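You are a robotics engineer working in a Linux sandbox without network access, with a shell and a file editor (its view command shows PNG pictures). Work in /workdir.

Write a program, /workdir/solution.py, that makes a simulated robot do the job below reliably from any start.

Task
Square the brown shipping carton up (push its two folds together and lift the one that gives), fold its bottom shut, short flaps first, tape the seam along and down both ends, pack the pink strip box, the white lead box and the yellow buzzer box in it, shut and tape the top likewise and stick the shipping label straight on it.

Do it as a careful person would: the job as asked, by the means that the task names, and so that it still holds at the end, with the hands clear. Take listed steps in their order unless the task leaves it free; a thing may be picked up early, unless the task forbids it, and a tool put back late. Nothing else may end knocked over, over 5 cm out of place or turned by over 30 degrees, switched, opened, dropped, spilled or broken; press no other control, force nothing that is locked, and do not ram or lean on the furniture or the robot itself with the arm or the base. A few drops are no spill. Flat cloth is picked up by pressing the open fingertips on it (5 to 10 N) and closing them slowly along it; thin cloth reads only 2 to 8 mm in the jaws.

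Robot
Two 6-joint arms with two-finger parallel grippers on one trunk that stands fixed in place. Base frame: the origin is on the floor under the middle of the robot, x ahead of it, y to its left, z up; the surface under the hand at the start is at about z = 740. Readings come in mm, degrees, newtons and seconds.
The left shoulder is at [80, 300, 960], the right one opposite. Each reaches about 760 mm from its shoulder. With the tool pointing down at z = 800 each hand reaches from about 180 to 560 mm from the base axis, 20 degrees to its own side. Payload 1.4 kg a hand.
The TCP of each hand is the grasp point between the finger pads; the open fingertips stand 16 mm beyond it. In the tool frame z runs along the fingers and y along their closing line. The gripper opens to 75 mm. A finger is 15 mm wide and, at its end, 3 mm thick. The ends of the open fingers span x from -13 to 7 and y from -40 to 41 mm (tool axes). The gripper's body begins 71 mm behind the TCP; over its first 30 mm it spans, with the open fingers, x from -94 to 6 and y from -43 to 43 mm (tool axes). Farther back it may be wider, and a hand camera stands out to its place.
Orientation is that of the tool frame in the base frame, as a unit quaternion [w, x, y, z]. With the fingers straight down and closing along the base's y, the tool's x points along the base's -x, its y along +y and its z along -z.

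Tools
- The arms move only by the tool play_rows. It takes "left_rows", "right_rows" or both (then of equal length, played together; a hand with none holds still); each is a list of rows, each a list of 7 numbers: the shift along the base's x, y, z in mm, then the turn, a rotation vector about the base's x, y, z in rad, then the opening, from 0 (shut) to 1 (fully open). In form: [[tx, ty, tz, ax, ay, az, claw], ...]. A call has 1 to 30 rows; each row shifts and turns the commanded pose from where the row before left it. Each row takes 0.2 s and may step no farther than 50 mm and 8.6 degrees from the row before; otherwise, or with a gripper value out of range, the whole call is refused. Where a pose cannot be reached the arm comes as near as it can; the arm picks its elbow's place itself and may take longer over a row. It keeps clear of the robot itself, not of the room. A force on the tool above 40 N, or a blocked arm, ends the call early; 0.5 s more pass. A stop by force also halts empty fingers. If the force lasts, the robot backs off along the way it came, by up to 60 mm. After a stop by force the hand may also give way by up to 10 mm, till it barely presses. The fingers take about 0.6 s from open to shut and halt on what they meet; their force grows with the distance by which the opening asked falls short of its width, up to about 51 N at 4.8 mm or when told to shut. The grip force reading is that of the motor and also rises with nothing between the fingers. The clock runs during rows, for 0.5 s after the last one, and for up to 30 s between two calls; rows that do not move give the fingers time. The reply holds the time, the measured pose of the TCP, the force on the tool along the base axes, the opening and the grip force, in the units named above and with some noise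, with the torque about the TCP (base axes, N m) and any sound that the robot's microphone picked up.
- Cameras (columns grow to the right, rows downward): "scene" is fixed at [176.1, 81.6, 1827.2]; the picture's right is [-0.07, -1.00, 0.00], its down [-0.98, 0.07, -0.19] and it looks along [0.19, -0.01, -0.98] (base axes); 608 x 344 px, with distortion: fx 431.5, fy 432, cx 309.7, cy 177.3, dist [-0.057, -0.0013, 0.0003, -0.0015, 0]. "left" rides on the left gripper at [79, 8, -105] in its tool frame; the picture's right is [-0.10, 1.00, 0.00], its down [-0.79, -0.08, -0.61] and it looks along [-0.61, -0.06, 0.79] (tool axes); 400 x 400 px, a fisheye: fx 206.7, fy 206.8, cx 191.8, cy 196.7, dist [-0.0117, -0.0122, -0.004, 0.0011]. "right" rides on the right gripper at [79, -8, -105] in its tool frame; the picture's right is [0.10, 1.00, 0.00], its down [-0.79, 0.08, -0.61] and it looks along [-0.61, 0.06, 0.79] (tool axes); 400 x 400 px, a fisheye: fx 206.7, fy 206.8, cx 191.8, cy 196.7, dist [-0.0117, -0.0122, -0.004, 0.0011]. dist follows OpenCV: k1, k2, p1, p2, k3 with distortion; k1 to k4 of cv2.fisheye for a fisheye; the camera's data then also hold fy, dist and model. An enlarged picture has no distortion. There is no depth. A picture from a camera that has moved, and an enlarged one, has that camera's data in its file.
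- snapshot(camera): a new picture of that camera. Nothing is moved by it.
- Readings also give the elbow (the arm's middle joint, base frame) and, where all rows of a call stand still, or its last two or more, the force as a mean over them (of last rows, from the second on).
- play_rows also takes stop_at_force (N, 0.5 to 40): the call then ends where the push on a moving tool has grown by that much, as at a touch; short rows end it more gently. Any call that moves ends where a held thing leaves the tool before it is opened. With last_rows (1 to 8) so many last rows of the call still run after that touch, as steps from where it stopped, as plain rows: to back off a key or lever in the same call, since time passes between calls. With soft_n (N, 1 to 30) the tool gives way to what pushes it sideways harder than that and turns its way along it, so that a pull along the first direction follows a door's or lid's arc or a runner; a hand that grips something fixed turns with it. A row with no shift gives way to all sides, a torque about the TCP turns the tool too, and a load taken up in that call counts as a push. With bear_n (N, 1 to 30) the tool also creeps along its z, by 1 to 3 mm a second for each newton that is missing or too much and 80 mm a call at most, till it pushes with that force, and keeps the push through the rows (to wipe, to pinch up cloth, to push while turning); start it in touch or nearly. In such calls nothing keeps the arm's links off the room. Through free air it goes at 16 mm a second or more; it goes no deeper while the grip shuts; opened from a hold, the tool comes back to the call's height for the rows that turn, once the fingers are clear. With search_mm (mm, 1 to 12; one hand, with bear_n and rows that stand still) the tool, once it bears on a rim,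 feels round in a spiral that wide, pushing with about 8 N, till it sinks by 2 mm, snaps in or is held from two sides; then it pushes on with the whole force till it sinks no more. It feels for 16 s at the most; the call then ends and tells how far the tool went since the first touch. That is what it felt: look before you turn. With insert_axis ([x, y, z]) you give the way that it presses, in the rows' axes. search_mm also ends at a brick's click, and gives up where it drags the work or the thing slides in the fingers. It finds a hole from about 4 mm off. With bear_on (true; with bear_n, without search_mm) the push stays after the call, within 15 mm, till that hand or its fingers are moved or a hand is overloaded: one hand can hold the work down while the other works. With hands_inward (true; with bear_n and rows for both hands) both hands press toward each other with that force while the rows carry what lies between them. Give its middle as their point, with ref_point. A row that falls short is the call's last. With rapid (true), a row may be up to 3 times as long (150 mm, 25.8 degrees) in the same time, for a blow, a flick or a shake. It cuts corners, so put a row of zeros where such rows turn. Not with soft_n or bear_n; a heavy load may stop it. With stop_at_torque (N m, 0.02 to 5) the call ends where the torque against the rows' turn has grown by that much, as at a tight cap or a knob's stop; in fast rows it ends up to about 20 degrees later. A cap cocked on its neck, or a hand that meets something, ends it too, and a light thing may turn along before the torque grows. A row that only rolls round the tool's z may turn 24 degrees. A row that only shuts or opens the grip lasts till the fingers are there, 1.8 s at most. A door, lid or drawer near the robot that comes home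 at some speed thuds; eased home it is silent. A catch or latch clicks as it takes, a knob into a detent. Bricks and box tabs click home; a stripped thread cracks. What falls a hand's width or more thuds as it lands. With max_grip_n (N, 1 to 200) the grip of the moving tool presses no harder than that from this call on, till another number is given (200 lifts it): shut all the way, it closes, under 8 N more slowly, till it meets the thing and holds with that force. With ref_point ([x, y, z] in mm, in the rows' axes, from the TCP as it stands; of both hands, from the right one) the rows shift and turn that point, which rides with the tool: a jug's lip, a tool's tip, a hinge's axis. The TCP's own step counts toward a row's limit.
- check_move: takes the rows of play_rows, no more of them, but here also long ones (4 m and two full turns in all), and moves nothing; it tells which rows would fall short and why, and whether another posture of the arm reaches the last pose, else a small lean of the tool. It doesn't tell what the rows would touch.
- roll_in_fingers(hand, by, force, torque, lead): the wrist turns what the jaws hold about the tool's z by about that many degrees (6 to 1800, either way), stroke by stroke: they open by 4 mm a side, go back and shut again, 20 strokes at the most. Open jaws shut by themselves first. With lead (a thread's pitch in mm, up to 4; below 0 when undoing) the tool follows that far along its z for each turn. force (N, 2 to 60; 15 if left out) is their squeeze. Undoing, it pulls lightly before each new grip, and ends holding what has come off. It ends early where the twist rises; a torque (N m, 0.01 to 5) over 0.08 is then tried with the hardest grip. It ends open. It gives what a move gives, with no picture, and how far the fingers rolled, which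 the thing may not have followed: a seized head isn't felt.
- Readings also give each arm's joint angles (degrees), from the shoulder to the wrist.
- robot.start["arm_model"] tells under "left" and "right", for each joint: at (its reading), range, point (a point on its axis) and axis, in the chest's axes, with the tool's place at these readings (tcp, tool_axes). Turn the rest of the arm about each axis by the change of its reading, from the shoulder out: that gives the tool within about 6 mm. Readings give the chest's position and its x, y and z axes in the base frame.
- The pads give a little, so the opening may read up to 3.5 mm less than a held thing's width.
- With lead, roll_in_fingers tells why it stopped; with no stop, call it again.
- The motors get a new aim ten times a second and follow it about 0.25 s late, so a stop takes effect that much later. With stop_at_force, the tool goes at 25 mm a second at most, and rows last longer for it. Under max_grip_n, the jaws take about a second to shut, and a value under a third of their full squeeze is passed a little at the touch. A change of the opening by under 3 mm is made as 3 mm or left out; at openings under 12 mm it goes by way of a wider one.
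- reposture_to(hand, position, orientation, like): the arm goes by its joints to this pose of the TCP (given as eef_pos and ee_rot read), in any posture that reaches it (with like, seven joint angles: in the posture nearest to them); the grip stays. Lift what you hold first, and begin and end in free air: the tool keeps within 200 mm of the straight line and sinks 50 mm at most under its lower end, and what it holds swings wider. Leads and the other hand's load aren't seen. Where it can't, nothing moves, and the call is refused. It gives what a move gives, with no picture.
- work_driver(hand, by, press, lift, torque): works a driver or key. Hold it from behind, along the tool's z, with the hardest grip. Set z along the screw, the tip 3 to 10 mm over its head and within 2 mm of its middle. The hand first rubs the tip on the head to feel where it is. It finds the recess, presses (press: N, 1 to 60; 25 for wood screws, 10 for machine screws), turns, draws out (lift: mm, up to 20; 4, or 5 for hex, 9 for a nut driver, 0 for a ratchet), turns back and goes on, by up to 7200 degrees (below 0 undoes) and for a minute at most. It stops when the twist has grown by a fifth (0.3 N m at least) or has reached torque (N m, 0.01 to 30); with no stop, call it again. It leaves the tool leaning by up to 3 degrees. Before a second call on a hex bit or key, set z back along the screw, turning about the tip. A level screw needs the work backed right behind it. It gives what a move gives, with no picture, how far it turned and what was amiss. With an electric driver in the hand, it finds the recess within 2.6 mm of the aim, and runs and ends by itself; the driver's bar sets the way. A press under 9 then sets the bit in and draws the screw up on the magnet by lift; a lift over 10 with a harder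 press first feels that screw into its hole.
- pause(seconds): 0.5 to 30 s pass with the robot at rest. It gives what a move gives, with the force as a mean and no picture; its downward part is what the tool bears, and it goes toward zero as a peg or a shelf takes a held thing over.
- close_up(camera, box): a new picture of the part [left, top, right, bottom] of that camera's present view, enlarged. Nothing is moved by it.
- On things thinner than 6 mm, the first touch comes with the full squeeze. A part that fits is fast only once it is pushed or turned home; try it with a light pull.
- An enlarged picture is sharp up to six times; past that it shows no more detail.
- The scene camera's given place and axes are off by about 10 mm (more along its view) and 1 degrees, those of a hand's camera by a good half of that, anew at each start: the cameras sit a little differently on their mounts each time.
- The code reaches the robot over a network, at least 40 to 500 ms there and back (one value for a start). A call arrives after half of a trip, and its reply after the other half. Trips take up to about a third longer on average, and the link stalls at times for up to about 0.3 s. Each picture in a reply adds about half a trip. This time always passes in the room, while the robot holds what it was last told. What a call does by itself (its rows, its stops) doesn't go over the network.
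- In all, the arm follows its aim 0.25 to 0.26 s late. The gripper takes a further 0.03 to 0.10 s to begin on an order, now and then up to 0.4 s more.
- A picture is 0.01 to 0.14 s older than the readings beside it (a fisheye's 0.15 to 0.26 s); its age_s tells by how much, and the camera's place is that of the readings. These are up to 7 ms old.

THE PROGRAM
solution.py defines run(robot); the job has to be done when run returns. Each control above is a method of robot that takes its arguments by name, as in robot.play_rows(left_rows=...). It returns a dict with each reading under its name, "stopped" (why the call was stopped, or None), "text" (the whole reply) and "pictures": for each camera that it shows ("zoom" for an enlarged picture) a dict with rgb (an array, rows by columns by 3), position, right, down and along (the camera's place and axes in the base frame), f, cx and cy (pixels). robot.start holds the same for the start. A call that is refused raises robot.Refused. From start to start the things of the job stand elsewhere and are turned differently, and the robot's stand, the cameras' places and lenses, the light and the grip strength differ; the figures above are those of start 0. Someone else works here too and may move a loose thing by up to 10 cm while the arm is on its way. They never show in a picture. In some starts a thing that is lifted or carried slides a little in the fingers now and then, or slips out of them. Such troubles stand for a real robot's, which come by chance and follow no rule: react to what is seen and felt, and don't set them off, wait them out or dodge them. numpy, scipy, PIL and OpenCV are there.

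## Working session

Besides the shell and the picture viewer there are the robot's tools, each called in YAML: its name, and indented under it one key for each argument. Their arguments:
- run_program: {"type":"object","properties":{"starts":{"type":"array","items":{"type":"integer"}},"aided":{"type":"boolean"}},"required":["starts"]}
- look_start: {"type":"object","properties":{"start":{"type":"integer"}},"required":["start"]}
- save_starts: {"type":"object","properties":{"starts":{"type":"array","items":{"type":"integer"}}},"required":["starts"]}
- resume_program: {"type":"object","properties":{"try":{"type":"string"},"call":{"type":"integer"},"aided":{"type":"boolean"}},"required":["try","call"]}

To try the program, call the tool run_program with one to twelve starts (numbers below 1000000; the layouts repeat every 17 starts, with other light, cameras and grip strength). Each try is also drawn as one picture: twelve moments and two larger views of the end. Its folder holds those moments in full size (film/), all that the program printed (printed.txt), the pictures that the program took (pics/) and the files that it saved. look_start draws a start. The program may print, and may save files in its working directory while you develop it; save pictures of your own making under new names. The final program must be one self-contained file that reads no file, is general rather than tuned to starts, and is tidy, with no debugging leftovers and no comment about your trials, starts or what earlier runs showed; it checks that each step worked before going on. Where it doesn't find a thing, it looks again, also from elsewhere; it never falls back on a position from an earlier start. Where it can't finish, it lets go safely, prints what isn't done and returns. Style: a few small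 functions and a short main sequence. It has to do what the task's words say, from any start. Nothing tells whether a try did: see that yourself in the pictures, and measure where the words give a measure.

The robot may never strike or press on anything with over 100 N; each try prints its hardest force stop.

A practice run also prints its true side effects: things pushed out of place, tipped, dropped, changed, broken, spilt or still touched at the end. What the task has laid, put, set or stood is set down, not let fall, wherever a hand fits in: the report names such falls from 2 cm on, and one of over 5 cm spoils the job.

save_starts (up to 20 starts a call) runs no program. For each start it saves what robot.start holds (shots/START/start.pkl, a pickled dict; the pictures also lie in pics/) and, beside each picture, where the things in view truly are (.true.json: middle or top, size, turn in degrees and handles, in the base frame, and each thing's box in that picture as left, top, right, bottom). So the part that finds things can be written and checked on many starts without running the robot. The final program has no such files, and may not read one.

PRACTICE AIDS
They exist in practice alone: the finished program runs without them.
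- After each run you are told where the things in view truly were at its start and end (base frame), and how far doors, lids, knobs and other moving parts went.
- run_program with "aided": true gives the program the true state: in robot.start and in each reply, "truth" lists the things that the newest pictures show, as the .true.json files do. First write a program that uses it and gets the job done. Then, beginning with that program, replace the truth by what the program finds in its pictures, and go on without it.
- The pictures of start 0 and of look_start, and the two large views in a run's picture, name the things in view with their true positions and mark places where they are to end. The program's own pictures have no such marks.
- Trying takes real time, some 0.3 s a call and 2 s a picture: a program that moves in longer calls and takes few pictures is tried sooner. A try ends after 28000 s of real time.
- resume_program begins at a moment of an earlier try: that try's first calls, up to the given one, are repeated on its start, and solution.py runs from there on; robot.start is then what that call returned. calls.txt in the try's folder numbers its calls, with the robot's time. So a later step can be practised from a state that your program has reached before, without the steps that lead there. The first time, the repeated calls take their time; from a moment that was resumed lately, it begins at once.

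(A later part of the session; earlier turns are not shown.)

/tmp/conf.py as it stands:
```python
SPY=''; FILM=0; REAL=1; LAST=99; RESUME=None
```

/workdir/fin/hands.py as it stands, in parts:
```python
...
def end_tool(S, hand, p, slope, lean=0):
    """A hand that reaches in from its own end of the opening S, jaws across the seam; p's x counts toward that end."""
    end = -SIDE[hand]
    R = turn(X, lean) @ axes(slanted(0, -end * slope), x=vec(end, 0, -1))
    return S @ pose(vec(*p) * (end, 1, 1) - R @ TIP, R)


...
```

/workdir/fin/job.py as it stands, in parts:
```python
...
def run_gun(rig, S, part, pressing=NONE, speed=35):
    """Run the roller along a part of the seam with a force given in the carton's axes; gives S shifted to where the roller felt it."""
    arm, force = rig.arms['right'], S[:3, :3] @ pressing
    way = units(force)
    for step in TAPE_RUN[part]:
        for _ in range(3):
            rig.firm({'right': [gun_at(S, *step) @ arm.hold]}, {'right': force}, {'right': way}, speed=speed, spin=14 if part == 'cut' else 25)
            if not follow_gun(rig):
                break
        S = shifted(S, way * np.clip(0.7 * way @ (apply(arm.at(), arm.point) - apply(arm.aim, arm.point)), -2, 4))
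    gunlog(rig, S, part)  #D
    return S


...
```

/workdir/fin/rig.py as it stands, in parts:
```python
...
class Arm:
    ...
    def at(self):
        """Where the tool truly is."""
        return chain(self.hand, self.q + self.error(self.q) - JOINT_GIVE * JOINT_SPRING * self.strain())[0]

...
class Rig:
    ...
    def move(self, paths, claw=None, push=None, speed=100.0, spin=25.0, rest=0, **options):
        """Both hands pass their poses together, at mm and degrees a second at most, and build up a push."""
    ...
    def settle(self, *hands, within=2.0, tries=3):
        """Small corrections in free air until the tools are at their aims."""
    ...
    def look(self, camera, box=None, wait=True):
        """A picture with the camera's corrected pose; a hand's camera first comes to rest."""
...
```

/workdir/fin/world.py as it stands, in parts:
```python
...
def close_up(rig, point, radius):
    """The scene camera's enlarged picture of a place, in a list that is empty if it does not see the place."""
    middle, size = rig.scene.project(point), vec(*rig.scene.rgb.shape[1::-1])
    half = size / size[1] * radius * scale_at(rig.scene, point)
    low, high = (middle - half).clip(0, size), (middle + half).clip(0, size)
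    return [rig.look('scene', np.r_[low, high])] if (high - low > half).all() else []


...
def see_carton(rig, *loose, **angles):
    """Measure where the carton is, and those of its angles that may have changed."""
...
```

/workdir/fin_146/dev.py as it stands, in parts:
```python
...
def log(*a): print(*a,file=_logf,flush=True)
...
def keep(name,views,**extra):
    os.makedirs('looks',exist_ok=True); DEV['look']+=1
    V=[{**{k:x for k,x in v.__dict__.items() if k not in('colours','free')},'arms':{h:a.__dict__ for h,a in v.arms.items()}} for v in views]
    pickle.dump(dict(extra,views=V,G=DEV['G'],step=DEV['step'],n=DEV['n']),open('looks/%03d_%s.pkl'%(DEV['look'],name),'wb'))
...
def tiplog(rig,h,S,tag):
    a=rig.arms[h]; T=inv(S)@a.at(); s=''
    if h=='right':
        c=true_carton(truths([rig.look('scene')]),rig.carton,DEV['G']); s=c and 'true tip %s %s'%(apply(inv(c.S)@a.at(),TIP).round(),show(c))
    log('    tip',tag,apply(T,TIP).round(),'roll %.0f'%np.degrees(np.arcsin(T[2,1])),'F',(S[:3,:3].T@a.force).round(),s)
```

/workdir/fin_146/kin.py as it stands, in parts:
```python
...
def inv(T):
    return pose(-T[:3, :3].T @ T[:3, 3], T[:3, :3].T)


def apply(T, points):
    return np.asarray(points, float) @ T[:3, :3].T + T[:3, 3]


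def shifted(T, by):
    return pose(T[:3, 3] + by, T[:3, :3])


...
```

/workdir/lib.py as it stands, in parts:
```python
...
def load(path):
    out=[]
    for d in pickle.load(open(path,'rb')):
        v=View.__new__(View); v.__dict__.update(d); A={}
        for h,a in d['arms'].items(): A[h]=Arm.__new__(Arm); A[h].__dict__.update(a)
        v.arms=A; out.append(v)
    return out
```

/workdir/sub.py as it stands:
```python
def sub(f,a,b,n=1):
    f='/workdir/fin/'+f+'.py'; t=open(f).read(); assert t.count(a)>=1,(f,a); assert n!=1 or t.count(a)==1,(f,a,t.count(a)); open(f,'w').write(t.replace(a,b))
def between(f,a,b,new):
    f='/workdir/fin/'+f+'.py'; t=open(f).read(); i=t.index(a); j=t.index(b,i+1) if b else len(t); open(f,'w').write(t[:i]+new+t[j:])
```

View /workdir/pics/m.png

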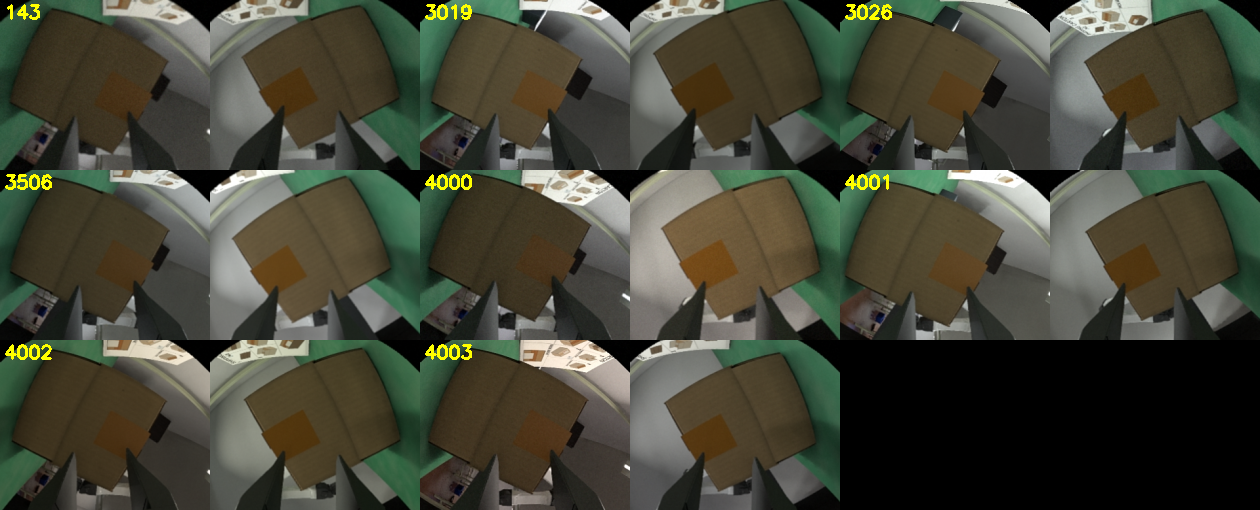

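```bash
cd /workdir && sed -n 236,300p runs/153_start3019/log.txt | cut -c1-170; ls runs/153_start3019 | head -30; cat tp.py; grep -n "def keep" -A8 fin/dev.py
```

```text
    arrived [-0.7  1.   0.1]
   grip t1038 r at [ 424.3 -470.1  764.7] err [ 0.8 -0.1  0.7] 0.6deg F [-4.1  4.1  1.7] w 21.8
   #69 t1047 sl [389.5 -78.  843. ] yaw 44.3 tip 0 w=93 n=50 f=48 l=89 r=89 fit 0.22 | off [ 2.4 -0.7] -0.6  tip 0
    tip over [-80.   0.  63.] roll 0 F [ 4. -1. -0.] 
   #70 t1055 sl [388.2 -81.3 843. ] yaw 43.8 tip 0 w=93 n=81 f=76 l=89 r=89 fit 0.16 | off [ 1.1 -3.9] -1.0 n+5 f+5 tip 0
    tip astride [-90.   5.  17.] roll 1 F [-3.  1. 11.] 
    tip pressed [-89.   3.   6.] roll 1 F [-4.  1. 24.] 
   #71 t1059 s [386.5 -82.2 843. ] yaw 44.7 tip 0 w=93 n=86 f=89 l=89 r=89 fit 0.31 | off [-1.5 -4.7] -0.0 n-4 tip 0
    tip level [-87.  -1.   6.] roll -1 F [-3.  0. 22.] 
    gun sits [ -1.8   0.  -10.5] 2.1
     ready roller [157.2  10.4 -22.9] F [ 0.6 -0.6 -1.4] w 21.8 grip off [-2.  -5.1  4.6]
     up roller [126.2  -0.2 -16.2] F [ 5.3  0.9 -7.2] w 21.8 
     over roller [96.9 -1.4 20.4] F [ 5.   2.4 -3.9] w 21.8 
     first half roller [10.3  2.6 14.2] F [3.  1.4 1.8] w 21.8 grip off [-1.6 -5.4  3.8]
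     second half roller [-94.2   1.9  14.6] F [ 2.8 -2.9  1.1] w 21.8 
   holds t1112 l at [420.1 -23.7 852.6] err [-5.   5.   0.9] 2.2deg F [ 1.3  1.6 11.9] w 0.0
     edge roller [-103.    -0.5   14. ] F [ 3.5 -3.   1.1] w 21.8 
     round roller [-133.8   -0.3  -17.9] F [-1.4 -0.4 -1.7] w 21.8 
     down roller [-126.3   -1.7  -51.8] F [-4.8 -0.6 -1.5] w 21.8 grip off [-1.4 -3.   6.1]
     cut roller [-131.4    7.1  -50.8] F [-4.1  3.5 -3.9] w 21.8 
     away roller [-156.9   -0.4  -69.6] F [ 2.2 -2.7 -3.2] w 21.8 
   holds t1134 l at [420.4 -24.  853.2] err [-4.8  4.8  1.5] 2.1deg F [-0.3  1.5 11.9] w 0.0
    gun score 1.49
   #75 t1161 gun [ 446. -430.] 32 err [ 2.  -0.9] -0.3 ['r']
   #76 t1161 s [387.6 -87.7 843. ] yaw 47.5 tip 0 w=93 n=90 f=90 l=89 r=89 fit -0.13 | off [-0.5 -9.7] 2.8  tip 0
site (0, 0, 0) worth 9
shy 0
   #77 t1178 slr [391.9 -78.7 843. ] yaw 44.2 tip 0 w=93 n=90 f=90 l=89 r=89 fit 0.39 | off [ 3.8 -0.6] -0.5  tip 0
   slid t1188 l at [467.1 114.5 825. ] err [-13.3   1.7  -0.7] 3.7deg F [-4.5  7.2  4.5] w 56.0
   slid t1188 r at [ 366.3 -126.5  829.5] err [ 22.2 -15.3   3.9] 7.0deg F [ -2.8 -10.6   5.7] w 56.2
   #78 t1192 slr [423.5  -8.1 843. ] yaw 1.5 tip 0 w=93 n=90 f=90 l=89 r=89 fit 0.31 | off [ 0.9 -2.5] -0.9  tip 0
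camera left (-80, 62, 0, 230) 10 0.99
camera right (100, 62, 0, 230) 10 0.99
   #80 t1198 slr [424.6  -6.4 843. ] yaw 1.7 tip 0 w=93 n=89 f=91 l=89 r=89 fit 0.41 | off [ 2.  -0.9] -0.7  tip 0
    bare [np.int64(32), np.int64(0), np.int64(0)]
MISHAP the tape does not cover the seam and both its ends call 965 
   #81 t1216 slr [422.3  -9.7 843. ] yaw 2.8 tip 0 w=93 n=94 f=99 l=87 r=84 fit 0.49 | off [-0.3 -4.1] 0.4 n+4 f+9 r-6 tip 0
    gun score 1.97
   #82 t1216 gun [ 442. -428.] 33 err [-1.7  1.6] 0.9 ['r']
    label score 2.45
   #83 t1216 label [ 690. -259.] -2 err [-6.4 -2.9] 0.0 ['s']
site (0, 0, 0) worth 10
shy 0
   #84 t1230 slr [423.5  -8.6 843. ] yaw 1.2 tip 0 w=93 n=94 f=99 l=87 r=84 fit 0.36 | off [ 0.8 -3. ] -1.2 n+4 f+9 r-6 tip 0
   slid t1241 l at [363.5  48.9 825.3] err [ 0.2 -0.3 -0.2] 0.4deg F [-0.1  5.9  0.9] w 56.0
   slid t1241 r at [ 404.1 -202.7  828. ] err [-8.9  6.6  2.6] 3.3deg F [-4.1 -3.2  1.4] w 56.0
   #85 t1244 slr [387.8 -79.5 843. ] yaw 42.4 tip 0 w=93 n=94 f=99 l=87 r=84 fit 0.35 | off [ 4.7 -2. ] -0.2 n+4 f+9 r-6 tip 0
turning grip 25
    gun score 1.46
   #86 t1259 gun [ 445. -431.] 31 err [ 1.3 -2.1] -0.5 ['r']
    arrived [-0.7 -1.5  0.9]
   grip t1268 r at [ 417.1 -468.6  763.7] err [-1.4 -0.9 -0.3] 0.4deg F [-1.1  2.1  1.4] w 21.8
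   #87 t1277 sl [384.3 -79.1 843. ] yaw 42.3 tip 0 w=93 n=97 f=90 l=87 r=84 fit 0.27 | off [ 1.3 -1.7] -0.4 n+7 r-6 tip 0
    tip over [-80.   0.  63.] roll -0 F [ 3. -1.  0.] 
   #88 t1284 sl [384.6 -80.5 843. ] yaw 42.0 tip 0 w=93 n=86 f=92 l=87 r=84 fit 0.20 | off [ 1.5 -3.1] -0.7 r-6 tip 0
    tip astride [-107.    1.    0.] roll 0 F [-5. -1. 15.] 
    tip pressed [-106.    0.   -0.] roll 1 F [-8. -4. 23.] 
   #89 t1288 s [383.  -82.8 843. ] yaw 43.9 tip 0 w=93 n=91 f=91 l=87 r=84 fit 0.33 | off [ 0.1 -3.9] 0.6 r-6 tip 0
    tip level [-105.   20.   -0.] roll 4 F [-6. -0. 22.] 
MISHAP the long flaps are not held shut call 1031 
    gun score 1.43
   #90 t1310 gun [ 444. -430.] 31 err [ 1.9 -2.9] -0.2 ['r']
   #91 t1316 sr [382.1 -80.8 843. ] yaw 41.8 tip 0 w=93 n=89 f=88 l=87 r=86 fit 0.51 | off [-0.7 -1.8] -1.4 r-4 tip 0
    gun score 1.98
   #92 t1316 gun [ 442. -425.] 32 err [-0.4  1.9] 0.8 ['r']
calls.txt
ck00.pkl
ck01.pkl
ck02.pkl
ck03.pkl
ck04.pkl
ck05.pkl
ck06.pkl
ck07.pkl
ck08.pkl
ck09.pkl
film
film.png
log.txt
looks
pics
printed.txt
solution.py
trace.txt
import sys,glob,pickle,cv2,numpy as np,re
ims=[]
for d in sorted(glob.glob('runs/%s_start*'%sys.argv[1])):
    L=open(d+'/log.txt').read().split('\n'); k=[i for i,l in enumerate(L) if l.startswith('   tipped')]
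    if not k: continue
    n=[int(re.match(r'   #(\d+)',l)[1]) for l in L[:k[0]] if re.match(r'   #(\d+)',l)][-1]
    s=pickle.load(open(glob.glob(d+'/looks/%03d_*'%n)[0],'rb'))
    im=np.ascontiguousarray(np.hstack([cv2.resize(v['rgb'][:260,40:360],(210,170),interpolation=cv2.INTER_AREA) for v in s['views'] if v['camera']!='scene'])); cv2.putText(im,d.split('start')[1],(4,18),0,0.6,(255,255,0),2); ims.append(im)
while len(ims)%3: ims.append(0*ims[0])
cv2.imwrite('pics/m.png',np.vstack([np.hstack(ims[i:i+3]) for i in range(0,len(ims),3)])[...,::-1])
47:def keep(name,views,**extra):
48-    os.makedirs('looks',exist_ok=True); DEV['look']+=1
49-    V=[{**{k:x for k,x in v.__dict__.items() if k not in('colours','free')},'arms':{h:a.__dict__ for h,a in v.arms.items()}} for v in views]
50-    pickle.dump(dict(extra,views=V,G=DEV['G'],step=DEV['step'],n=DEV['n']),open('looks/%03d_%s.pkl'%(DEV['look'],name),'wb'))
51-def align(rig,views,F):
52-    keep('survey',views); T=true_things(truths(views)); ks=[k for k in F if F[k] is not None and k in T and gap(F[k],T[k])[0]<60]
53-    if len(ks)>2:
54-        A=np.array([F[k][:3,3] for k in ks]); B=np.array([T[k][:3,3] for k in ks]); a,b=A.mean(0),B.mean(0)
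55-        R=turn(Z,np.degrees(np.arctan2(np.cross(B-b,A-a)[:,2].sum(),((A-a)*(B-b))[:,:2].sum()))); DEV['G']=pose((a-R@b)*(1,1,0),R)
```

```bash
cd /workdir && H=400 python3 lk.py 153_start3019 79 slr; sed -n 95,127p fin/things.py | cut -c1-200; grep -n "def end_tool" -A10 fin/hands.py | cut -c1-200
```

```text
    """The pose of the gun in the hand, by its red parts; a disc that has sunk far shows that the gun has sagged about the fingers."""
    def moved(x):
        return G @ pose(x) @ about(GUN_PARTS[0].mean(0), Y, 1 + 0.55 * np.clip(-x[2] - 4.5, 0, 60))
    score = outline_score([view], {**RED, 'pink': 1}, G[:3, 3], [])
    start = max((slide * X for slide in range(-30, 76, 5)), key=lambda x: score(apply(moved(x), GUN_PARTS)))
    return moved((start + climb(lambda x: score(apply(moved(start + x), GUN_PARTS)), vec(3, 3, 5))) * (1, 0, 1))


def covered(views, weights, T, size):
    """How much of a level oblong shows these colours."""
    return overhead(views, weights, lattice(T, size[:2] / 2 - 6, 4)).mean()


def tape_contrast(view, F, half):
    """Along a face of the carton, how much more orange or shiny its middle is than its sides; nan where it is not seen."""
    colours(view)
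    grid = lattice(F, (half, 48), 4)
    seen = resample(view, view.free, grid) * (units(view.T[:3, 3] - grid) @ F[:3, 2] > 0.3)
    logs = 100 * np.log(resample(view, cv2.GaussianBlur(view.rgb.astype(np.float32), (0, 0), 1), grid) + 2)
    more = np.median(logs[9:16], 0) - np.median(np.r_[logs[:4], logs[-4:]], 0)
    return np.where(seen.min(0) > 0.9, np.maximum(np.abs(more[:, 0] - more[:, 2]), more.mean(1) - 3), np.nan)


def bare_lengths(views, S):
    """The millimetres without tape down the left end, along the seam and down the right end of the opening S."""
    faces = [(S @ pose((-114, 0, -20), turn(Y, -90)), 14), (S @ pose(3 * Z), 102), (S @ pose((114, 0, -20), turn(Y, 90)), 14)]
    lengths = []
    for F, half in faces:
        contrast = np.array([tape_contrast(view, F, half) for view in views])
        near = np.isfinite(contrast[[view.camera != 'scene' for view in views]]).any(0)
        lengths.append(4 * (near & ~(contrast > 11).any(0)).sum())
    return lengths

38:def end_tool(S, hand, p, slope, lean=0):
39-    """A hand that reaches in from its own end of the opening S, jaws across the seam; p's x counts toward that end."""
40-    end = -SIDE[hand]
41-    R = turn(X, lean) @ axes(slanted(0, -end * slope), x=vec(end, 0, -1))
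42-    return S @ pose(vec(*p) * (end, 1, 1) - R @ TIP, R)
43-
44-
45-def short_tool(S, hand, stage, aside=0):
46-    """A hand on its way to folding the short flap at its end, so much nearer to the far flap."""
47-    x, y, z, slope, lean = SHORT_FOLD[stage]
48-    return end_tool(S, hand, (x, y + aside * y / 40, z), slope, lean)
```

View /workdir/pics/m.png

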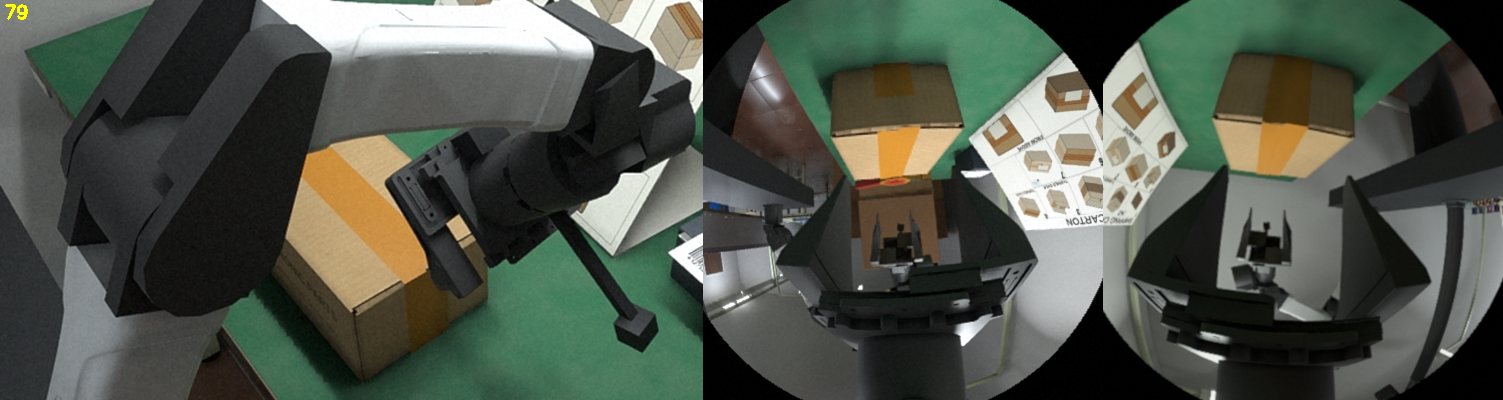

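```bash
cd /workdir && python3 - <<'E'
import pickle,glob,cv2,numpy as np
ims=[]
for n in (79,78,77):
    s=pickle.load(open(glob.glob('runs/153_start3019/looks/%03d_*'%n)[0],'rb'))
    for v in s['views']:
        if v['camera']=='left':
            im=v['rgb']
            if n==79: im=im[40:200,110:270]
            else: im=im[0:300,50:350]
            ims.append(cv2.resize(im,(480,480),interpolation=cv2.INTER_CUBIC))
cv2.imwrite('pics/m.png',np.hstack(ims)[...,::-1])
E
grep -n "roller\|gun sits" runs/153_start3019/log.txt | head -24 | cut -c1-140; tail -c 600 runs/153_start3019/trace.txt; sed -n 905,950p runs/153_start3019/calls.txt | cut -c1-150 | head -5
```

```text
115:    gun sits [ 0.2  0.  -6.1] 1.0
116:     ready roller [160.   12.6 -18.9] F [ 1.1  0.1 -1. ] w 21.8 grip off [-0.9 -6.2  6.8]
117:     up roller [124.4  -3.1 -17.8] F [ 4.4 -1.1 -7.5] w 21.8 
118:     over roller [95.9 -1.6 16. ] F [ 5.6  2.4 -1.8] w 21.8 
119:     first half roller [11.2  0.9 14. ] F [3.1 2.  3.4] w 21.8 grip off [-0.9 -5.4  6.7]
120:     second half roller [-89.6   2.1  14.3] F [ 2.4 -1.2  0.2] w 21.8 
122:     edge roller [-98.4  -1.2  14.1] F [ 2.8 -1.9  0.5] w 21.8 
123:     round roller [-134.    -2.   -20.2] F [-1.  -1.1 -1.4] w 21.8 
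124:     down roller [-125.8   -1.4  -51.7] F [-5.2 -1.2 -1. ] w 21.8 grip off [-3.4 -3.7  8.7]
126:     cut roller [-130.8    7.1  -49.4] F [-4.6  2.6 -2.2] w 21.8 
127:     away roller [-154.8   -0.5  -72.7] F [ 2.5 -3.5 -5. ] w 21.8 
245:    gun sits [ -1.8   0.  -10.5] 2.1
246:     ready roller [157.2  10.4 -22.9] F [ 0.6 -0.6 -1.4] w 21.8 grip off [-2.  -5.1  4.6]
247:     up roller [126.2  -0.2 -16.2] F [ 5.3  0.9 -7.2] w 21.8 
248:     over roller [96.9 -1.4 20.4] F [ 5.   2.4 -3.9] w 21.8 
249:     first half roller [10.3  2.6 14.2] F [3.  1.4 1.8] w 21.8 grip off [-1.6 -5.4  3.8]
250:     second half roller [-94.2   1.9  14.6] F [ 2.8 -2.9  1.1] w 21.8 
252:     edge roller [-103.    -0.5   14. ] F [ 3.5 -3.   1.1] w 21.8 
253:     round roller [-133.8   -0.3  -17.9] F [-1.4 -0.4 -1.7] w 21.8 
254:     down roller [-126.3   -1.7  -51.8] F [-4.8 -0.6 -1.5] w 21.8 grip off [-1.4 -3.   6.1]
255:     cut roller [-131.4    7.1  -50.8] F [-4.1  3.5 -3.9] w 21.8 
256:     away roller [-156.9   -0.4  -69.6] F [ 2.2 -2.7 -3.2] w 21.8 
 0.8  0.2 -1.  -0.6] F [  2.3  -3.   -0.5  29.  -22.   -3. ] w 21.8 g 61 
1172 t1468.8 1 grip<release<put | r q [-37.6  35.6 116.2  23.9  11.8 112.8] trail [ 0.  -0.4  0.3  0.3 -0.1 -0.6] F [ 1.8 -1.7 -1.3  4.  -7.  -2. ] w 55.8 g 0 
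1173 t1470.3 4 move<lift<put | r q [-37.4  24.  110.9  39.4  11.8 112.7] trail [-0.2 -0.8 -1.1  1.6 -0.1 -0.5] F [-0.8 -0.5 -2.1 -2.  -3.  -4. ] w 55.8 g 0 
1174 t1471.5 0 glance<searches<locate 
1176 t1476.2 18 move<travel<go_to_posture | r q [-14.1 -18.  103.9  67.1  -1.   -0.4] trail [ 0.6 -0.1 -0.9  1.1 -0.9 -1.5] F [-0.5  0.3 -3.2  6.  -7.   1. ] w 74.8 g 0 
905 1123.8 s play_rows
906 1123.9 s snapshot
907 1125.5 s play_rows
908 1125.8 s snapshot
909 1127.3 s play_rows
```

View /workdir/pics/m.png

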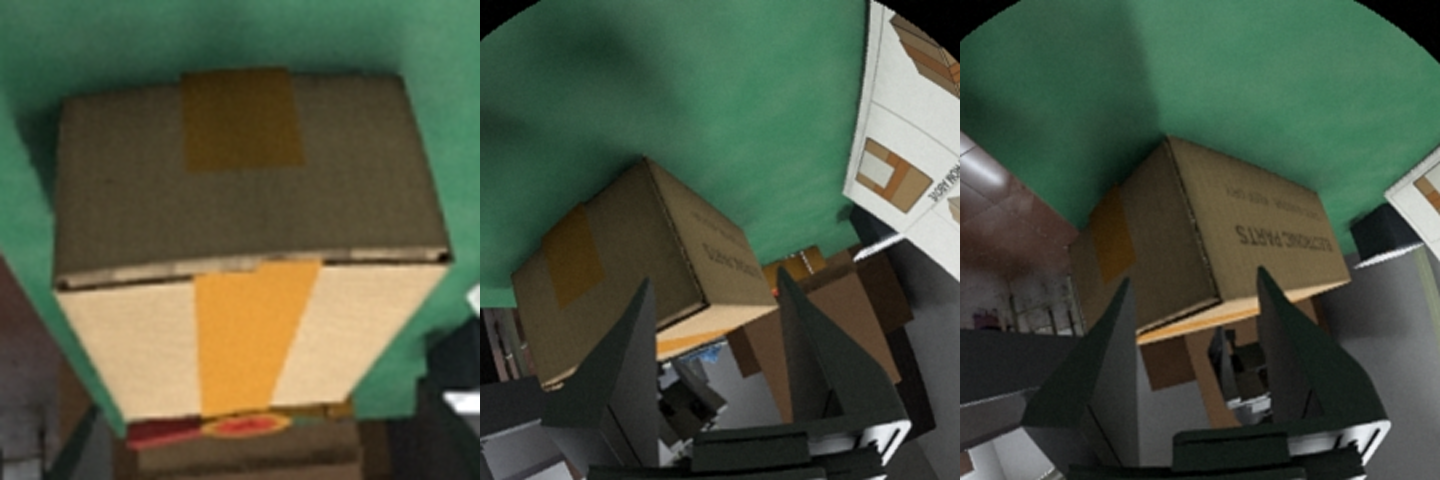

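```bash
cd /workdir && awk '$1>=878 && $1<=912' runs/153_start3019/trace.txt | cut -c1-210 | grep -v "^[0-9]* t[0-9.]* 0 "; grep -n "def gunlog" -A8 fin/dev.py | cut -c1-260; grep -n "def gun_at" -B8 -A8 fin/hands.py | cut -c1-200; grep -n "def follow_gun" -A22 fin/handle.py | cut -c1-200
```

```text
878 t1089.6 5 move<firm<run_gun | r q [ -1.5   3.5 121.7 -10.   46.3   0.3] trail [ 0.4 -0.3  0.7 -1.1 -1.3 -1.4] F [ 4.  -1.4  1.7 24.  38.  10. ] w 21.8 g 60 
880 t1091.8 6 move<firm<run_gun | r q [  3.6  -2.1 127.1 -11.6  41.1   1.8] trail [ 0.5 -0.5  0.9 -0.4 -1.1 -1.4] F [ 3.7 -0.6  3.1 25.  33.   8. ] w 21.8 g 60 
885 t1095.4 4 move<<genexpr><draw_off | l q [-52.5  11.5 116.3  14.5   1.6  -4.3] trail [-0.  -1.1 -0.8  0.7  0.4  0.1] F [ 1.6 -0.7 -1.7 -1.  -3.  -2. ] w 40.0 g 0 
886 t1098.9 14 move<<genexpr><draw_off | l q [-15.3  45.5  78.1  41.8 -60.2  18.7] trail [ 0.1  1.2 -0.6  1.3 -1.9  0.7] F [-5.9  0.5 -0.3  4.  -5.   6. ] w 0.0 g 46 
887 t1101.6 10 move<firm<run_gun | r q [ 17.9 -14.  133.6  -8.8  25.1  -3.3] trail [ 0.4 -0.4  1.   2.1 -1.6 -1.9] F [ 3.6 -0.2  1.7 30.  13.   6. ] w 21.8 g 60 
889 t1105.2 13 move<firm<run_gun | r q [ 42.8 -21.  137.1  -7.4  -3.3 -10.4] trail [ 0.3  0.1  0.9  2.8 -1.  -0.8] F [ 3.5  2.4  2.8 13.  12.   6. ] w 21.8 g 59 
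891 t1108.5 12 move<firm<run_gun | r q [ 66.2 -14.1 134.9 -11.2 -30.7 -18.2] trail [ 0.   1.4 -0.2  0.9  0.4  0.8] F [-0.1 -4.   1.1 -9.  -8.   8. ] w 21.8 g 60 
893 t1110.5 5 move<lay_tape<tape_seam | l q [-27.2  44.7  82.9  23.4 -57.7  -0.7] trail [-0.3 -1.7  1.1 -2.5  1.1 -1.7] F [  5.1  -2.3  -0.8   4.    3.  -10. ] w 0.0 g 46 
894 t1111.8 3 move<lay_tape<tape_seam | l q [-27.   45.8  85.8  19.1 -56.1  -2.4] trail [-0.5  4.6  1.5  0.6  6.3  1.5] F [ 1.3  1.6 11.9  3.   9.  -3. ] w 0.0 g 46 
895 t1113.4 4 move<firm<run_gun | r q [ 72.6  -9.9 133.4 -12.7 -38.3 -21.1] trail [ 0.2  1.2 -0.4  0.3  0.6  1.5] F [  0.3  -4.6   1.1 -23.  -15.   10. ] w 21.8 g 60 
897 t1115.8 6 move<firm<run_gun | r q [ 80.9  -2.8 129.1 -14.1 -47.2 -25.2] trail [ 0.1 -0.2 -2.  -3.9 -3.  -2.9] F [-0.4 -4.4 -4.8 12.  21.   3. ] w 21.8 g 60 
899 t1118.4 8 move<firm<run_gun | r q [ 88.6   8.3 125.2 -20.4 -57.7 -32.7] trail [-0.   0.3 -1.8 -3.6 -2.8 -3.1] F [-0.1 -4.5 -4.3 18.  22.   2. ] w 21.8 g 60 
901 t1121.0 8 move<firm<run_gun | r q [ 91.   19.6 127.  -34.8 -61.8 -39.8] trail [ 0.2  0.3 -0.3 -2.6 -2.9 -3. ] F [ 0.8  0.2 -2.3 19.  23.   6. ] w 21.8 g 60 
903 t1122.4 2 move<firm<run_gun | r q [ 90.6  20.2 127.6 -36.5 -62.  -40.5] trail [-0.4  0.3  0.4 -3.  -0.7 -2.6] F [-1.3  0.7 -1.7 15.  18.  -6. ] w 21.8 g 60 
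905 t1123.8 2 move<firm<run_gun | r q [ 90.   19.9 130.1 -38.6 -61.4 -41.4] trail [-2.2 -1.9  0.7  2.2 -5.3 -6.7] F [ -5.1   8.3  -3.8  58.   65.  -13. ] w 21.8 g 60 
907 t1125.5 4 move<firm<run_gun | r q [ 90.1  22.7 130.6 -41.9 -61.5 -41.7] trail [-1.9  0.6  0.9  1.7 -5.2 -5.7] F [-4.3  2.9 -1.  56.  51.  -1. ] w 21.8 g 61 
909 t1127.3 4 move<firm<run_gun | r q [ 90.1  25.3 131.6 -45.6 -61.3 -41.6] trail [-1.7  1.2  0.6  1.7 -5.2 -5.1] F [-4.7  3.3 -1.3 52.  50.  -9. ] w 21.8 g 60 
89:def gunlog(rig,S,tag):
90-    R=rig.arms['right']; s=''
91-    if tag in('ready','first half','down'):
92-        V,T=peek(rig,'right','scene'); keep('gun_held',V,grip=R.hold,S=S); g=T.get('red tape gun')
93-        if g: s='grip off %s'%apply(inv(R.at()@inv(R.hold)),apply(DEV['G'],g['centre']))
94-    log('    ',tag,'roller',apply(inv(S),apply(R.at(),R.point)),'F',S[:3,:3].T@R.force,'w',R.width,s)
95-def boxlog(rig):
96-    V,T=peek(rig,'left'); keep('packed',V,S=rig.carton.S)
97-    log('     boxes',*['%s %s %.0f tilt %s'%(k[:5],apply(inv(rig.carton.S)@DEV['G'],t['centre']).round(),t['yaw'],t.get('tilt')) for k,t in T.items() if 'box' in k])
98-
99-def clamp_tool(K, hand, out=0):
100-    """Open fingertips on an end wall of the carton whose middle is K."""
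101-    end = -SIDE[hand]
102-    R = turn(X, -33) @ axes((-end * np.cos(0.244), np.sin(0.244), 0), x=Y)
103-    return K @ pose(vec(end * (114 + out), -25, 8) - R @ TIP, R)
104-
105-
106:def gun_at(S, along, height, lean):
107-    """Pose of the tape gun whose roller is at this place over the seam and which runs to the left."""
108-    R = turn(Y, lean) @ np.column_stack([-Z, X, -Y])
109-    return S @ pose((along, 0, height) - R @ ROLLER, R)
110-
111-
112-def side_tool(S, p):
113-    """The left hand reaching onto the carton from its far side."""
114-    return aimed(apply(S, p), azimuth_of(S[:3, 1]) - 143, 60, -60)
225:def follow_gun(rig, least=7):
226-    """Take a slide of the gun in the fingers into account; tells whether its roller had shifted by more than so much."""
227-    arm, grip = rig.arms['right'], gun_hold(rig)
228-    slid_by = np.linalg.norm(apply(inv(grip), ROLLER) - arm.point)
229-    if slid_by > least:
230-        log('    gun sits' if least == 0 else 'STOP gun slid', apply(GRIP_TO_TAPE @ inv(grip), ROLLER) - ROLLER, '%.1f' % gap(grip, GRIP_TO_TAPE)[1])  #D
231-        arm.carry('gun', grip, *HANDLING['gun'].load)
232-    return slid_by > least
233-
234-
235-def put_gun_back(rig):
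236-    for _ in range(5):
237-        if rig.gun_home is None or (gap(rig.things['gun'], rig.gun_home) < vec(20, 10)).all():
238-            del rig.things['gun']
239-            return
240-        shift_gun(rig, rig.gun_home, turning_grip(rig, rig.gun_home, rig.things['gun']))
241-    raise Failed('the tape gun is not back in its place')
```

```bash
cd /workdir && for d in runs/153_start* runs/151_start*; do echo -n "$(basename $d | cut -c1-14) "; grep -h "gun sits\|edge roller\|round roller\|down roller" $d/log.txt | tail -4 | sed 's/ F .*//; s/roller//; s/  */ /g' | tr '\n' ' '; echo; done | cut -c1-170
```

```text
153_start143  gun sits [-1.7 0. -1.1] 1.0  edge [-100.5 -0.7 13.8]  round [-135.5 1.8 -19.7]  down [-126.1 0.8 -54.6] 
153_start3019  gun sits [ -1.8 0. -10.5] 2.1  edge [-103. -0.5 14. ]  round [-133.8 -0.3 -17.9]  down [-126.3 -1.7 -51.8] 
153_start3026  gun sits [-0.8 0. -2.2] 1.0  edge [-93.9 -3.1 14. ]  round [-129.7 -1.7 -18.9]  down [-125.7 -0.6 -54.2] 
153_start3506  gun sits [-0.6 0. -1. ] 1.0  edge [-97.9 -3. 13.8]  round [-133.4 -2.7 -22. ]  down [-125.9 -1.1 -56.6] 
153_start4000  gun sits [-1.1 0. -3.3] 1.0  edge [-97.9 -3.3 13.8]  round [-133.5 -0.3 -19.6]  down [-125.8 -1.2 -54. ] 
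153_start4001  gun sits [-0.3 -0. -5.9] 1.0  edge [-98.5 -2.8 14. ]  round [-135.8 -0.2 -21. ]  down [-125.9 0.4 -55.3] 
153_start4002  gun sits [-2.3 0. 0.5] 1.0  edge [-97.7 -1.6 13.4]  round [-135.1 -2. -22.9]  down [-125.7 -1.4 -58.4] 
153_start4003  gun sits [-0.5 0. -1.6] 1.0  edge [-95.4 -3.2 13.6]  round [-134.8 1.3 -20.9]  down [-125.1 -1.1 -53.8] 
151_start143  gun sits [-1.1 -0. 0. ] 1.0  edge [-102.8 3. 13.8]  round [-136.8 3.2 -19.1]  down [-125.8 0.6 -55.2] 
151_start2002  gun sits [-2.3 -0. -2.7] 1.0  edge [-100.9 -1.7 13.6]  round [-137.5 1.6 -21.5]  down [-126.3 -2.5 -53.9] 
151_start2008  gun sits [-4.4 0. -4.9] 1.0  edge [-100.4 -2.4 13.8]  round [-135.1 1.3 -18.9]  down [-126.3 0.5 -54.1] 
151_start3019  gun sits [ -2.6 -0. -11.8] 2.5  edge [-96.8 -0.9 13.9]  round [-133.5 -3.8 -20.9]  down [-125.4 4. -55.7] 
151_start3026 
151_start3502  gun sits [-2.2 0. -0.3] 1.0  edge [-96.3 -2.4 13.9]  round [-134.8 0.6 -16.9]  down [-126. -0.2 -55. ] 
151_start3503  gun sits [ 1.8 0. -6.7] 1.1  edge [-99.3 -0.5 14. ]  round [-136.1 0.8 -21.5]  down [-125.9 0.8 -54.9] 
151_start3504  gun sits [-0.6 -0. -7.4] 1.3  edge [-102.7 -2.2 13.9]  round [-135.5 -0.6 -20. ]  down [-126.2 -0.3 -54.7] 
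151_start3505  gun sits [ 0.1 0. -6.3] 1.0  edge [-98.7 -4.2 14. ]  round [-134.4 -0. -21.3]  down [-125.5 -0.9 -54.1] 
151_start3506  gun sits [ 0.8 -0. -3.1] 1.0  edge [-101.6 -1.4 13.8]  round [-134.2 -1. -20.5]  down [-126.2 0.1 -55.2] 
```

```bash
cd /workdir && cat mp.py | head -20; ls runs/153_start3019/pics | grep -c png; ls runs/153_start3019/pics | grep png | sed -n '270,330p' | tr '\n' ' '; sed -n 893,916p runs/153_start3019/calls.txt | tr '\n' ';'; ls runs/153_start3019/looks | sed -n 70,80p; grep -h "grip off" runs/153_start*/log.txt | grep ready | sed 's/.*grip off//' | tr '\n' ' '
```

```text
import sys,glob,os
from PIL import Image,ImageDraw
d='/workdir/runs/%s/pics/'%sys.argv[1]; H=int(os.environ.get('H',300)); ims=[]
for n in sys.argv[2:]:
    f=glob.glob(d+'%03d_*.png'%int(n))[0]; im=Image.open(f).convert('RGB'); im=im.resize((im.width*H//im.height,H)); ImageDraw.Draw(im).text((3,3),os.path.basename(f),fill=(255,255,0)); ims.append(im)
W=1500; x=y=0; pos=[]
for im in ims:
    if x+im.width>W: x=0;y+=H
    pos.append((x,y)); x+=im.width
o=Image.new('RGB',(W,y+H))
for im,p in zip(ims,pos): o.paste(im,p)
o.save('/workdir/pics/m.png')
333
807_zoom.png 809_left.png 810_right.png 812_scene.png 816_scene.png 818_zoom.png 820_left.png 821_right.png 828_zoom.png 830_left.png 831_right.png 841_zoom.png 843_left.png 844_right.png 850_zoom.png 852_left.png 853_right.png 864_zoom.png 866_left.png 867_right.png 875_right.png 886_zoom.png 888_left.png 894_zoom.png 896_left.png 899_zoom.png 901_right.png 904_right.png 905_scene.png 911_right.png 913_right.png 915_right.png 917_right.png 919_right.png 921_right.png 923_right.png 925_right.png 927_right.png 929_right.png 931_right.png 933_right.png 935_right.png 936_scene.png 940_right.png 942_right.png 944_right.png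 948_right.png 950_right.png 952_right.png 954_right.png 956_right.png 958_right.png 960_right.png 962_right.png 964_right.png 965_scene.png 967_right.png 969_right.png 976_right.png 986_right.png 987_zoom.png 893 1110.5 s play_rows;894 1111.8 s play_rows;895 1113.4 s play_rows;896 1113.6 s snapshot;897 1115.8 s play_rows;898 1116.0 s snapshot;899 1118.4 s play_rows;900 1118.6 s snapshot;901 1121.0 s play_rows;902 1121.2 s snapshot;903 1122.4 s play_rows;904 1122.5 s snapshot;905 1123.8 s play_rows;906 1123.9 s snapshot;907 1125.5 s play_rows;908 1125.8 s snapshot;909 1127.3 s play_rows;910 1127.5 s snapshot;911 1128.8 s pause;912 1129.0 s snapshot;913 1129.3 s snapshot;914 1132.5 s play_rows;915 1132.7 s snapshot;916 1134.4 s play_rows;070_carton.pkl
071_carton.pkl
072_gun_held.pkl
073_gun_held.pkl
074_gun_held.pkl
075_gun.pkl
076_carton.pkl
077_carton.pkl
078_carton.pkl
079_seam.pkl
080_carton.pkl
 [-1.5  0.2  0.7]  [ 0.3 -0.4  1.8]  [-0.9 -6.2  6.8]  [-2.  -5.1  4.6]  [-0.7 -1.4 -0.5]  [1.2 1.7 0.3]  [-1.2 -2.   3.6]  [ 0.4 -1.   3.7]  [-0.1 -3.7  3.8]  [ 1.1 -2.1  4.2]  [-4.4 -5.2  4.7]  [-4.9 -4.   2.8]  [-0.  -0.4  4.6]  [ 0.4 -1.1  0.1]  [-3.8 -0.4  4.8]  [-1.8  0.   1.4] 
```

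```bash
cd /workdir && H=300 python3 mp.py 153_start3019 944 948 950 952 954 956 958 962 967 969
```

```text
(no output)
```

View /workdir/pics/m.png

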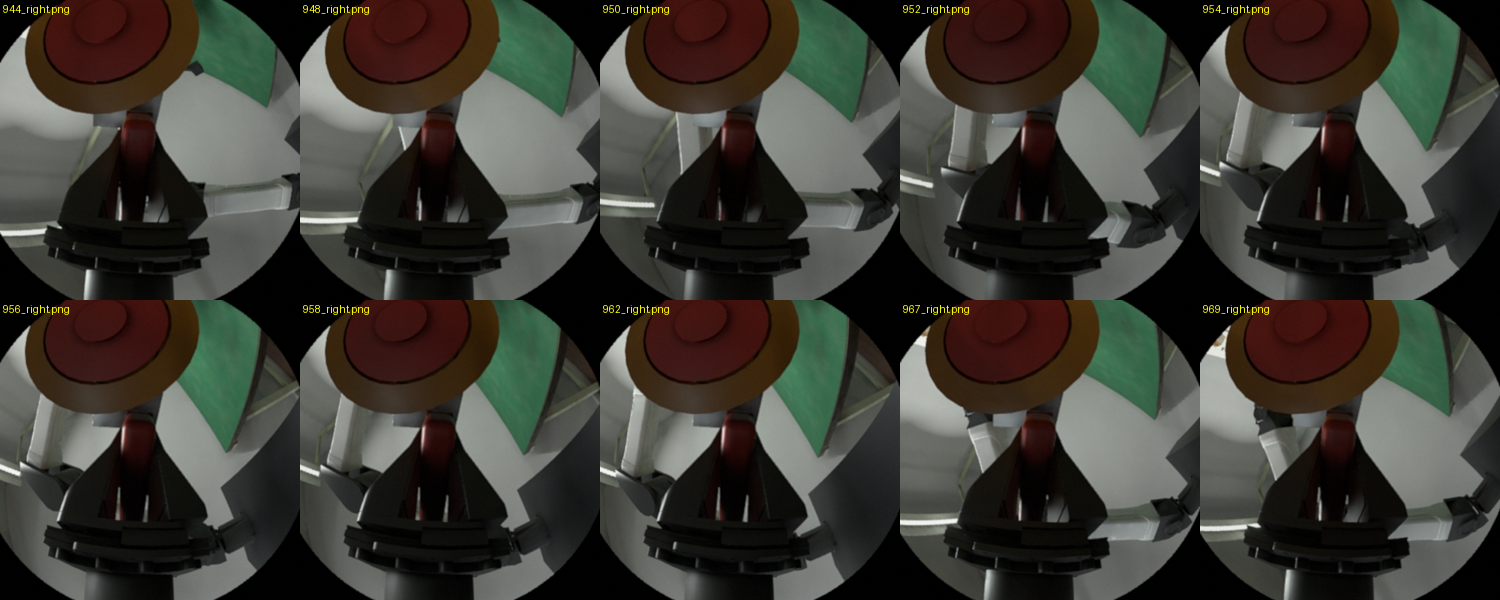

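```bash
cd /workdir && python3 - <<'E'
from sub import *
between('job',"    rig.move({'left': end_tool(S, 'left', (80, slit, 64), 34)}, speed=40)","    S = see_carton(rig, 'near', 'far', near=max(68","""    least = min(rig.carton.angles['near'], rig.carton.angles['far'])
    over = np.interp(least, (58, 88), (64, 16))
    rig.move({'left': end_tool(S, 'left', (80, slit, over), 34)}, speed=40)
    rig.settle('left', within=1.5)
    tiplog(rig, 'left', S, 'over')  #D
    rig.move({'left': end_tool(S, 'left', (80, slit / 2, min(18, over - 11)), 34)}, push={'left': -6 * Z}, speed=30)
""")
E
sed -n '/^def straddle_slit/,/^def hold_shut/p' fin/job.py | cut -c1-160; grep -n "FILM\|SPY" fin/dev.py | cut -c1-330; sed -n '/^def run(/,$p' fin/dev.py | cut -c1-220
```

```text
def straddle_slit(rig):
    """Bring the open left fingertips down on both long flaps; tells whether neither has gone into the slit between them."""
    S = reach(rig, lambda S: {'left': end_tool(S, 'left', (80, 0, 70), 34)}, 1, 'near', 'far')
    check(long_flaps_beyond(rig, 28), 'a long flap stands up')
    slit = 38.5 * np.subtract(*np.sin(np.radians([rig.carton.angles['near'], rig.carton.angles['far']])))
    least = min(rig.carton.angles['near'], rig.carton.angles['far'])
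    over = np.interp(least, (58, 88), (64, 16))
    rig.move({'left': end_tool(S, 'left', (80, slit, over), 34)}, speed=40)
    rig.settle('left', within=1.5)
    tiplog(rig, 'left', S, 'over')  #D
    rig.move({'left': end_tool(S, 'left', (80, slit / 2, min(18, over - 11)), 34)}, push={'left': -6 * Z}, speed=30)
    S = see_carton(rig, 'near', 'far', near=max(68, least), far=max(68, least))
    tiplog(rig, 'left', S, 'astride')  #D
    if not long_flaps_beyond(rig, 52):
        lift(rig, 'left', by=52 * Z)
        see_carton(rig, 'near', 'far', near=42, far=42)
        return False
    return True


def hold_shut(rig):
14:            if k=='play_rows' and FILM and not a.pop('whole',0):
16:                for i in range(0,n,FILM):
17:                    r=g(whole=1,**{q:x[i:i+FILM] if q.endswith('rows') else x for q,x in a.items()}); spy(RIG[0],r)
33:    V=close_up(rig,vec(380,0,840),260)+[rig.look(h) for h in SIDE if h[0] in SPY]; T=truths(V); c=rig.carton and true_carton(T,rig.carton,DEV['G']); keep('spy',V)
```

```bash
cd /workdir && sed -n '1,46p' fin/dev.py | cut -c1-260; sed -n '98,123p' fin/dev.py | cut -c1-260
```

```text
import pickle, os, time, traceback, sys
np.set_printoptions(precision=1,suppress=True,linewidth=200)
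_logf=open('log.txt','w'); _trf=open('trace.txt','w'); DEV={'n':0,'G':np.eye(4),'look':0,'step':''}
def log(*a): print(*a,file=_logf,flush=True)
def status(rig,tag='',hands=SIDE):
    for h in hands:
        a=rig.arms[h]; T=a.at()
        log('  ',tag,'t%.0f'%rig.reply['time'],h[0],'at',T[:3,3],'err',T[:3,3]-a.aim[:3,3],'%.1fdeg'%gap(T,a.aim)[1],'F',a.force,'w',a.width)
class Counted:
    def __init__(s,robot): s.__dict__.update(_r=robot,start=robot.start,Refused=robot.Refused)
    def __getattr__(s,k):
        f=getattr(s._r,k)
        def g(**a):
            if k=='play_rows' and FILM and not a.pop('whole',0):
                n=len(a.get('left_rows') or a['right_rows'])
                for i in range(0,n,FILM):
                    r=g(whole=1,**{q:x[i:i+FILM] if q.endswith('rows') else x for q,x in a.items()}); spy(RIG[0],r)
                    if r['stopped']: break
                return r
            DEV['n']+=1; r=f(**a)
            if k in('play_rows','pause') and RIG:
                w=sys._getframe(1); st=[]
                while w: st.append('%s:%d'%(w.f_code.co_name,w.f_lineno)); w=w.f_back
                print(DEV['n'],'t%.1f'%r['time'],len(a.get('left_rows') or a.get('right_rows') or []),'<'.join(x.split(':')[0] for x in st[1:4]),*['| %s q %s trail %s F %s w %.1f g %.0f'%(h[0],read_joints(r,h),joints_for(h,RIG[0].arms[h].sent)[0]-read_joints(r
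            for l in r['text'].split('\n'):
                if 'hear' in l and 'rip' not in l: log('     HEARD',l[:100])
            return r
        return g
RIG=[]
def spy(rig,r=None,tag=''):
    rig.moved=False
    for a in rig.arms.values(): a.read(r or rig.reply)
    V=close_up(rig,vec(380,0,840),260)+[rig.look(h) for h in SIDE if h[0] in SPY]; T=truths(V); c=rig.carton and true_carton(T,rig.carton,DEV['G']); keep('spy',V)
    P=[apply(inv(under(c) if abs(c.S[2,1])>0.7 else c.S),apply(a.at(),a.point)).round() if c else a.at()[:3,3].round() for a in rig.arms.values()]
    log('     spy',tag,DEV['look'],c and show(c),'L',P[0],rig.arms['left'].force.round(),'R',P[1],rig.arms['right'].force.round())
def truths(views): return {t['name'].replace('brown shipping carton','c').strip():t for v in views for t in v.truth or []}
def true_things(T):
    o={k.split()[0]:pose(t['centre'],turn(Z,t['yaw'])) for k,t in T.items() if 'box' in k}
    if 'c inside' in T: t=T['c inside']; R=turn(Z,t['yaw']); o['flat']=pose(vec(*t['top'][:2],745)+44.5*R[:,1]+77*R[:,0],R)
    if 'red tape gun' in T: t=T['red tape gun']; o['gun']=pose(t['centre'],turn(Z,t['yaw']))
    if 'shipping label' in T: t=T['shipping label']; o['label']=pose(t['centre'],turn(Z,t['yaw']+90))
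    return o
def yaw_of(T): return np.degrees(np.arctan2(T[1,0],T[0,0]))
def miss(k,F,T):
    p=180 if k in BOXES else 360
    return '%s %s'%(k,None) if F is None else '%s %s %.0f'%(k,F[:2,3].round(),yaw_of(F))+('' if T is None else ' err %s %.1f'%(F[:2,3]-(DEV['G']@T)[:2,3],(yaw_of(F)-yaw_of(DEV['G']@T)+p/2)%p-p/2))
def labellog(rig,tag):
    V,T=peek(rig,'right','scene'); keep('label_'+tag,V,S=rig.carton.S); t=T.get('shipping label'); R=rig.arms['right']
    log('     label',tag,t and (apply(inv(rig.carton.S)@DEV['G'],t['centre']).round(),'yaw',t['yaw']+yaw_of(DEV['G'])-yaw_of(rig.carton.S),'tilt',t.get('tilt')),'w',R.width)
def pack_state(rig):
    d={k:v for k,v in rig.__dict__.items() if k not in('mishaps','robot','arms','scene','carton','reply','last_seen')}
    return dict(rig=d,arms={h:a.__dict__ for h,a in rig.arms.items()},scene=rig.scene and {k:v for k,v in rig.scene.__dict__.items() if k not in('arms','colours','free')},carton=rig.carton and (rig.carton.S,rig.carton.angles),dev=dict(DEV))
def run_dev(robot):
    rig=Rig(Counted(robot)); first=0; RIG.append(rig)
    if RESUME:
        s=pickle.load(open('/workdir/runs/%s/ck%02d.pkl'%RESUME,'rb')); first=RESUME[1]; rig.__dict__.update(s['rig']); DEV.update(s['dev'])
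        for h in SIDE: rig.arms[h].__dict__.update(s['arms'][h])
        rig.scene=View.__new__(View); rig.scene.__dict__.update(s['scene']); rig.last_seen=rig.carton=s['carton'] and Carton(s['carton'][0],**s['carton'][1])
    try:
        for k,(step,_) in enumerate(STEPS):
            if first<=k<=LAST:
                DEV['step']='%02d_%s'%(k,step.__name__); log('== %d %s call %d t%.0f'%(k,step.__name__,DEV['n'],rig.reply['time'])); pickle.dump(pack_state(rig),open('ck%02d.pkl'%k,'wb')); attempt(rig,step)
        log('DONE t%.0f'%rig.reply['time']); pickle.dump(pack_state(rig),open('ck%02d.pkl'%(min(LAST,len(STEPS))+1),'wb')); log('call',DEV['n'])
    except Failed as e: log('FAILED',e,'call',DEV['n'])
    except Exception: log('CRASH',traceback.format_exc()[-900:])
run=run_dev

def tiplog(rig,h,S,tag):
    a=rig.arms[h]; T=inv(S)@a.at(); s=''
    if h=='right':
        c=true_carton(truths([rig.look('scene')]),rig.carton,DEV['G']); s=c and 'true tip %s %s'%(apply(inv(c.S)@a.at(),TIP).round(),show(c))
    log('    tip',tag,apply(T,TIP).round(),'roll %.0f'%np.degrees(np.arcsin(T[2,1])),'F',(S[:3,:3].T@a.force).round(),s)
```

```bash
cd /workdir && python3 - <<'E'
from sub import *
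sub('job',"""        S = shifted(S, way * np.clip(0.7""","""        gunspy(rig, S, part)  #D
        S = shifted(S, way * np.clip(0.7""")
open('fin/dev.py','a').write('''
def gunspy(rig,S,part):
    if SPY and part in('edge','round','down','cut','away'):
        rig.moved=False; V=close_up(rig,apply(rig.carton.S,(-114,0,0)),90)+[rig.look('left')]; keep('spy',V)
        log('     spy',DEV['look'],part,apply(inv(rig.carton.S),apply(rig.arms['right'].at(),rig.arms['right'].point)))
''')
E
SPY=l bash d.sh 1 9 153_start3019 9
```

```text
resume at call 771
```

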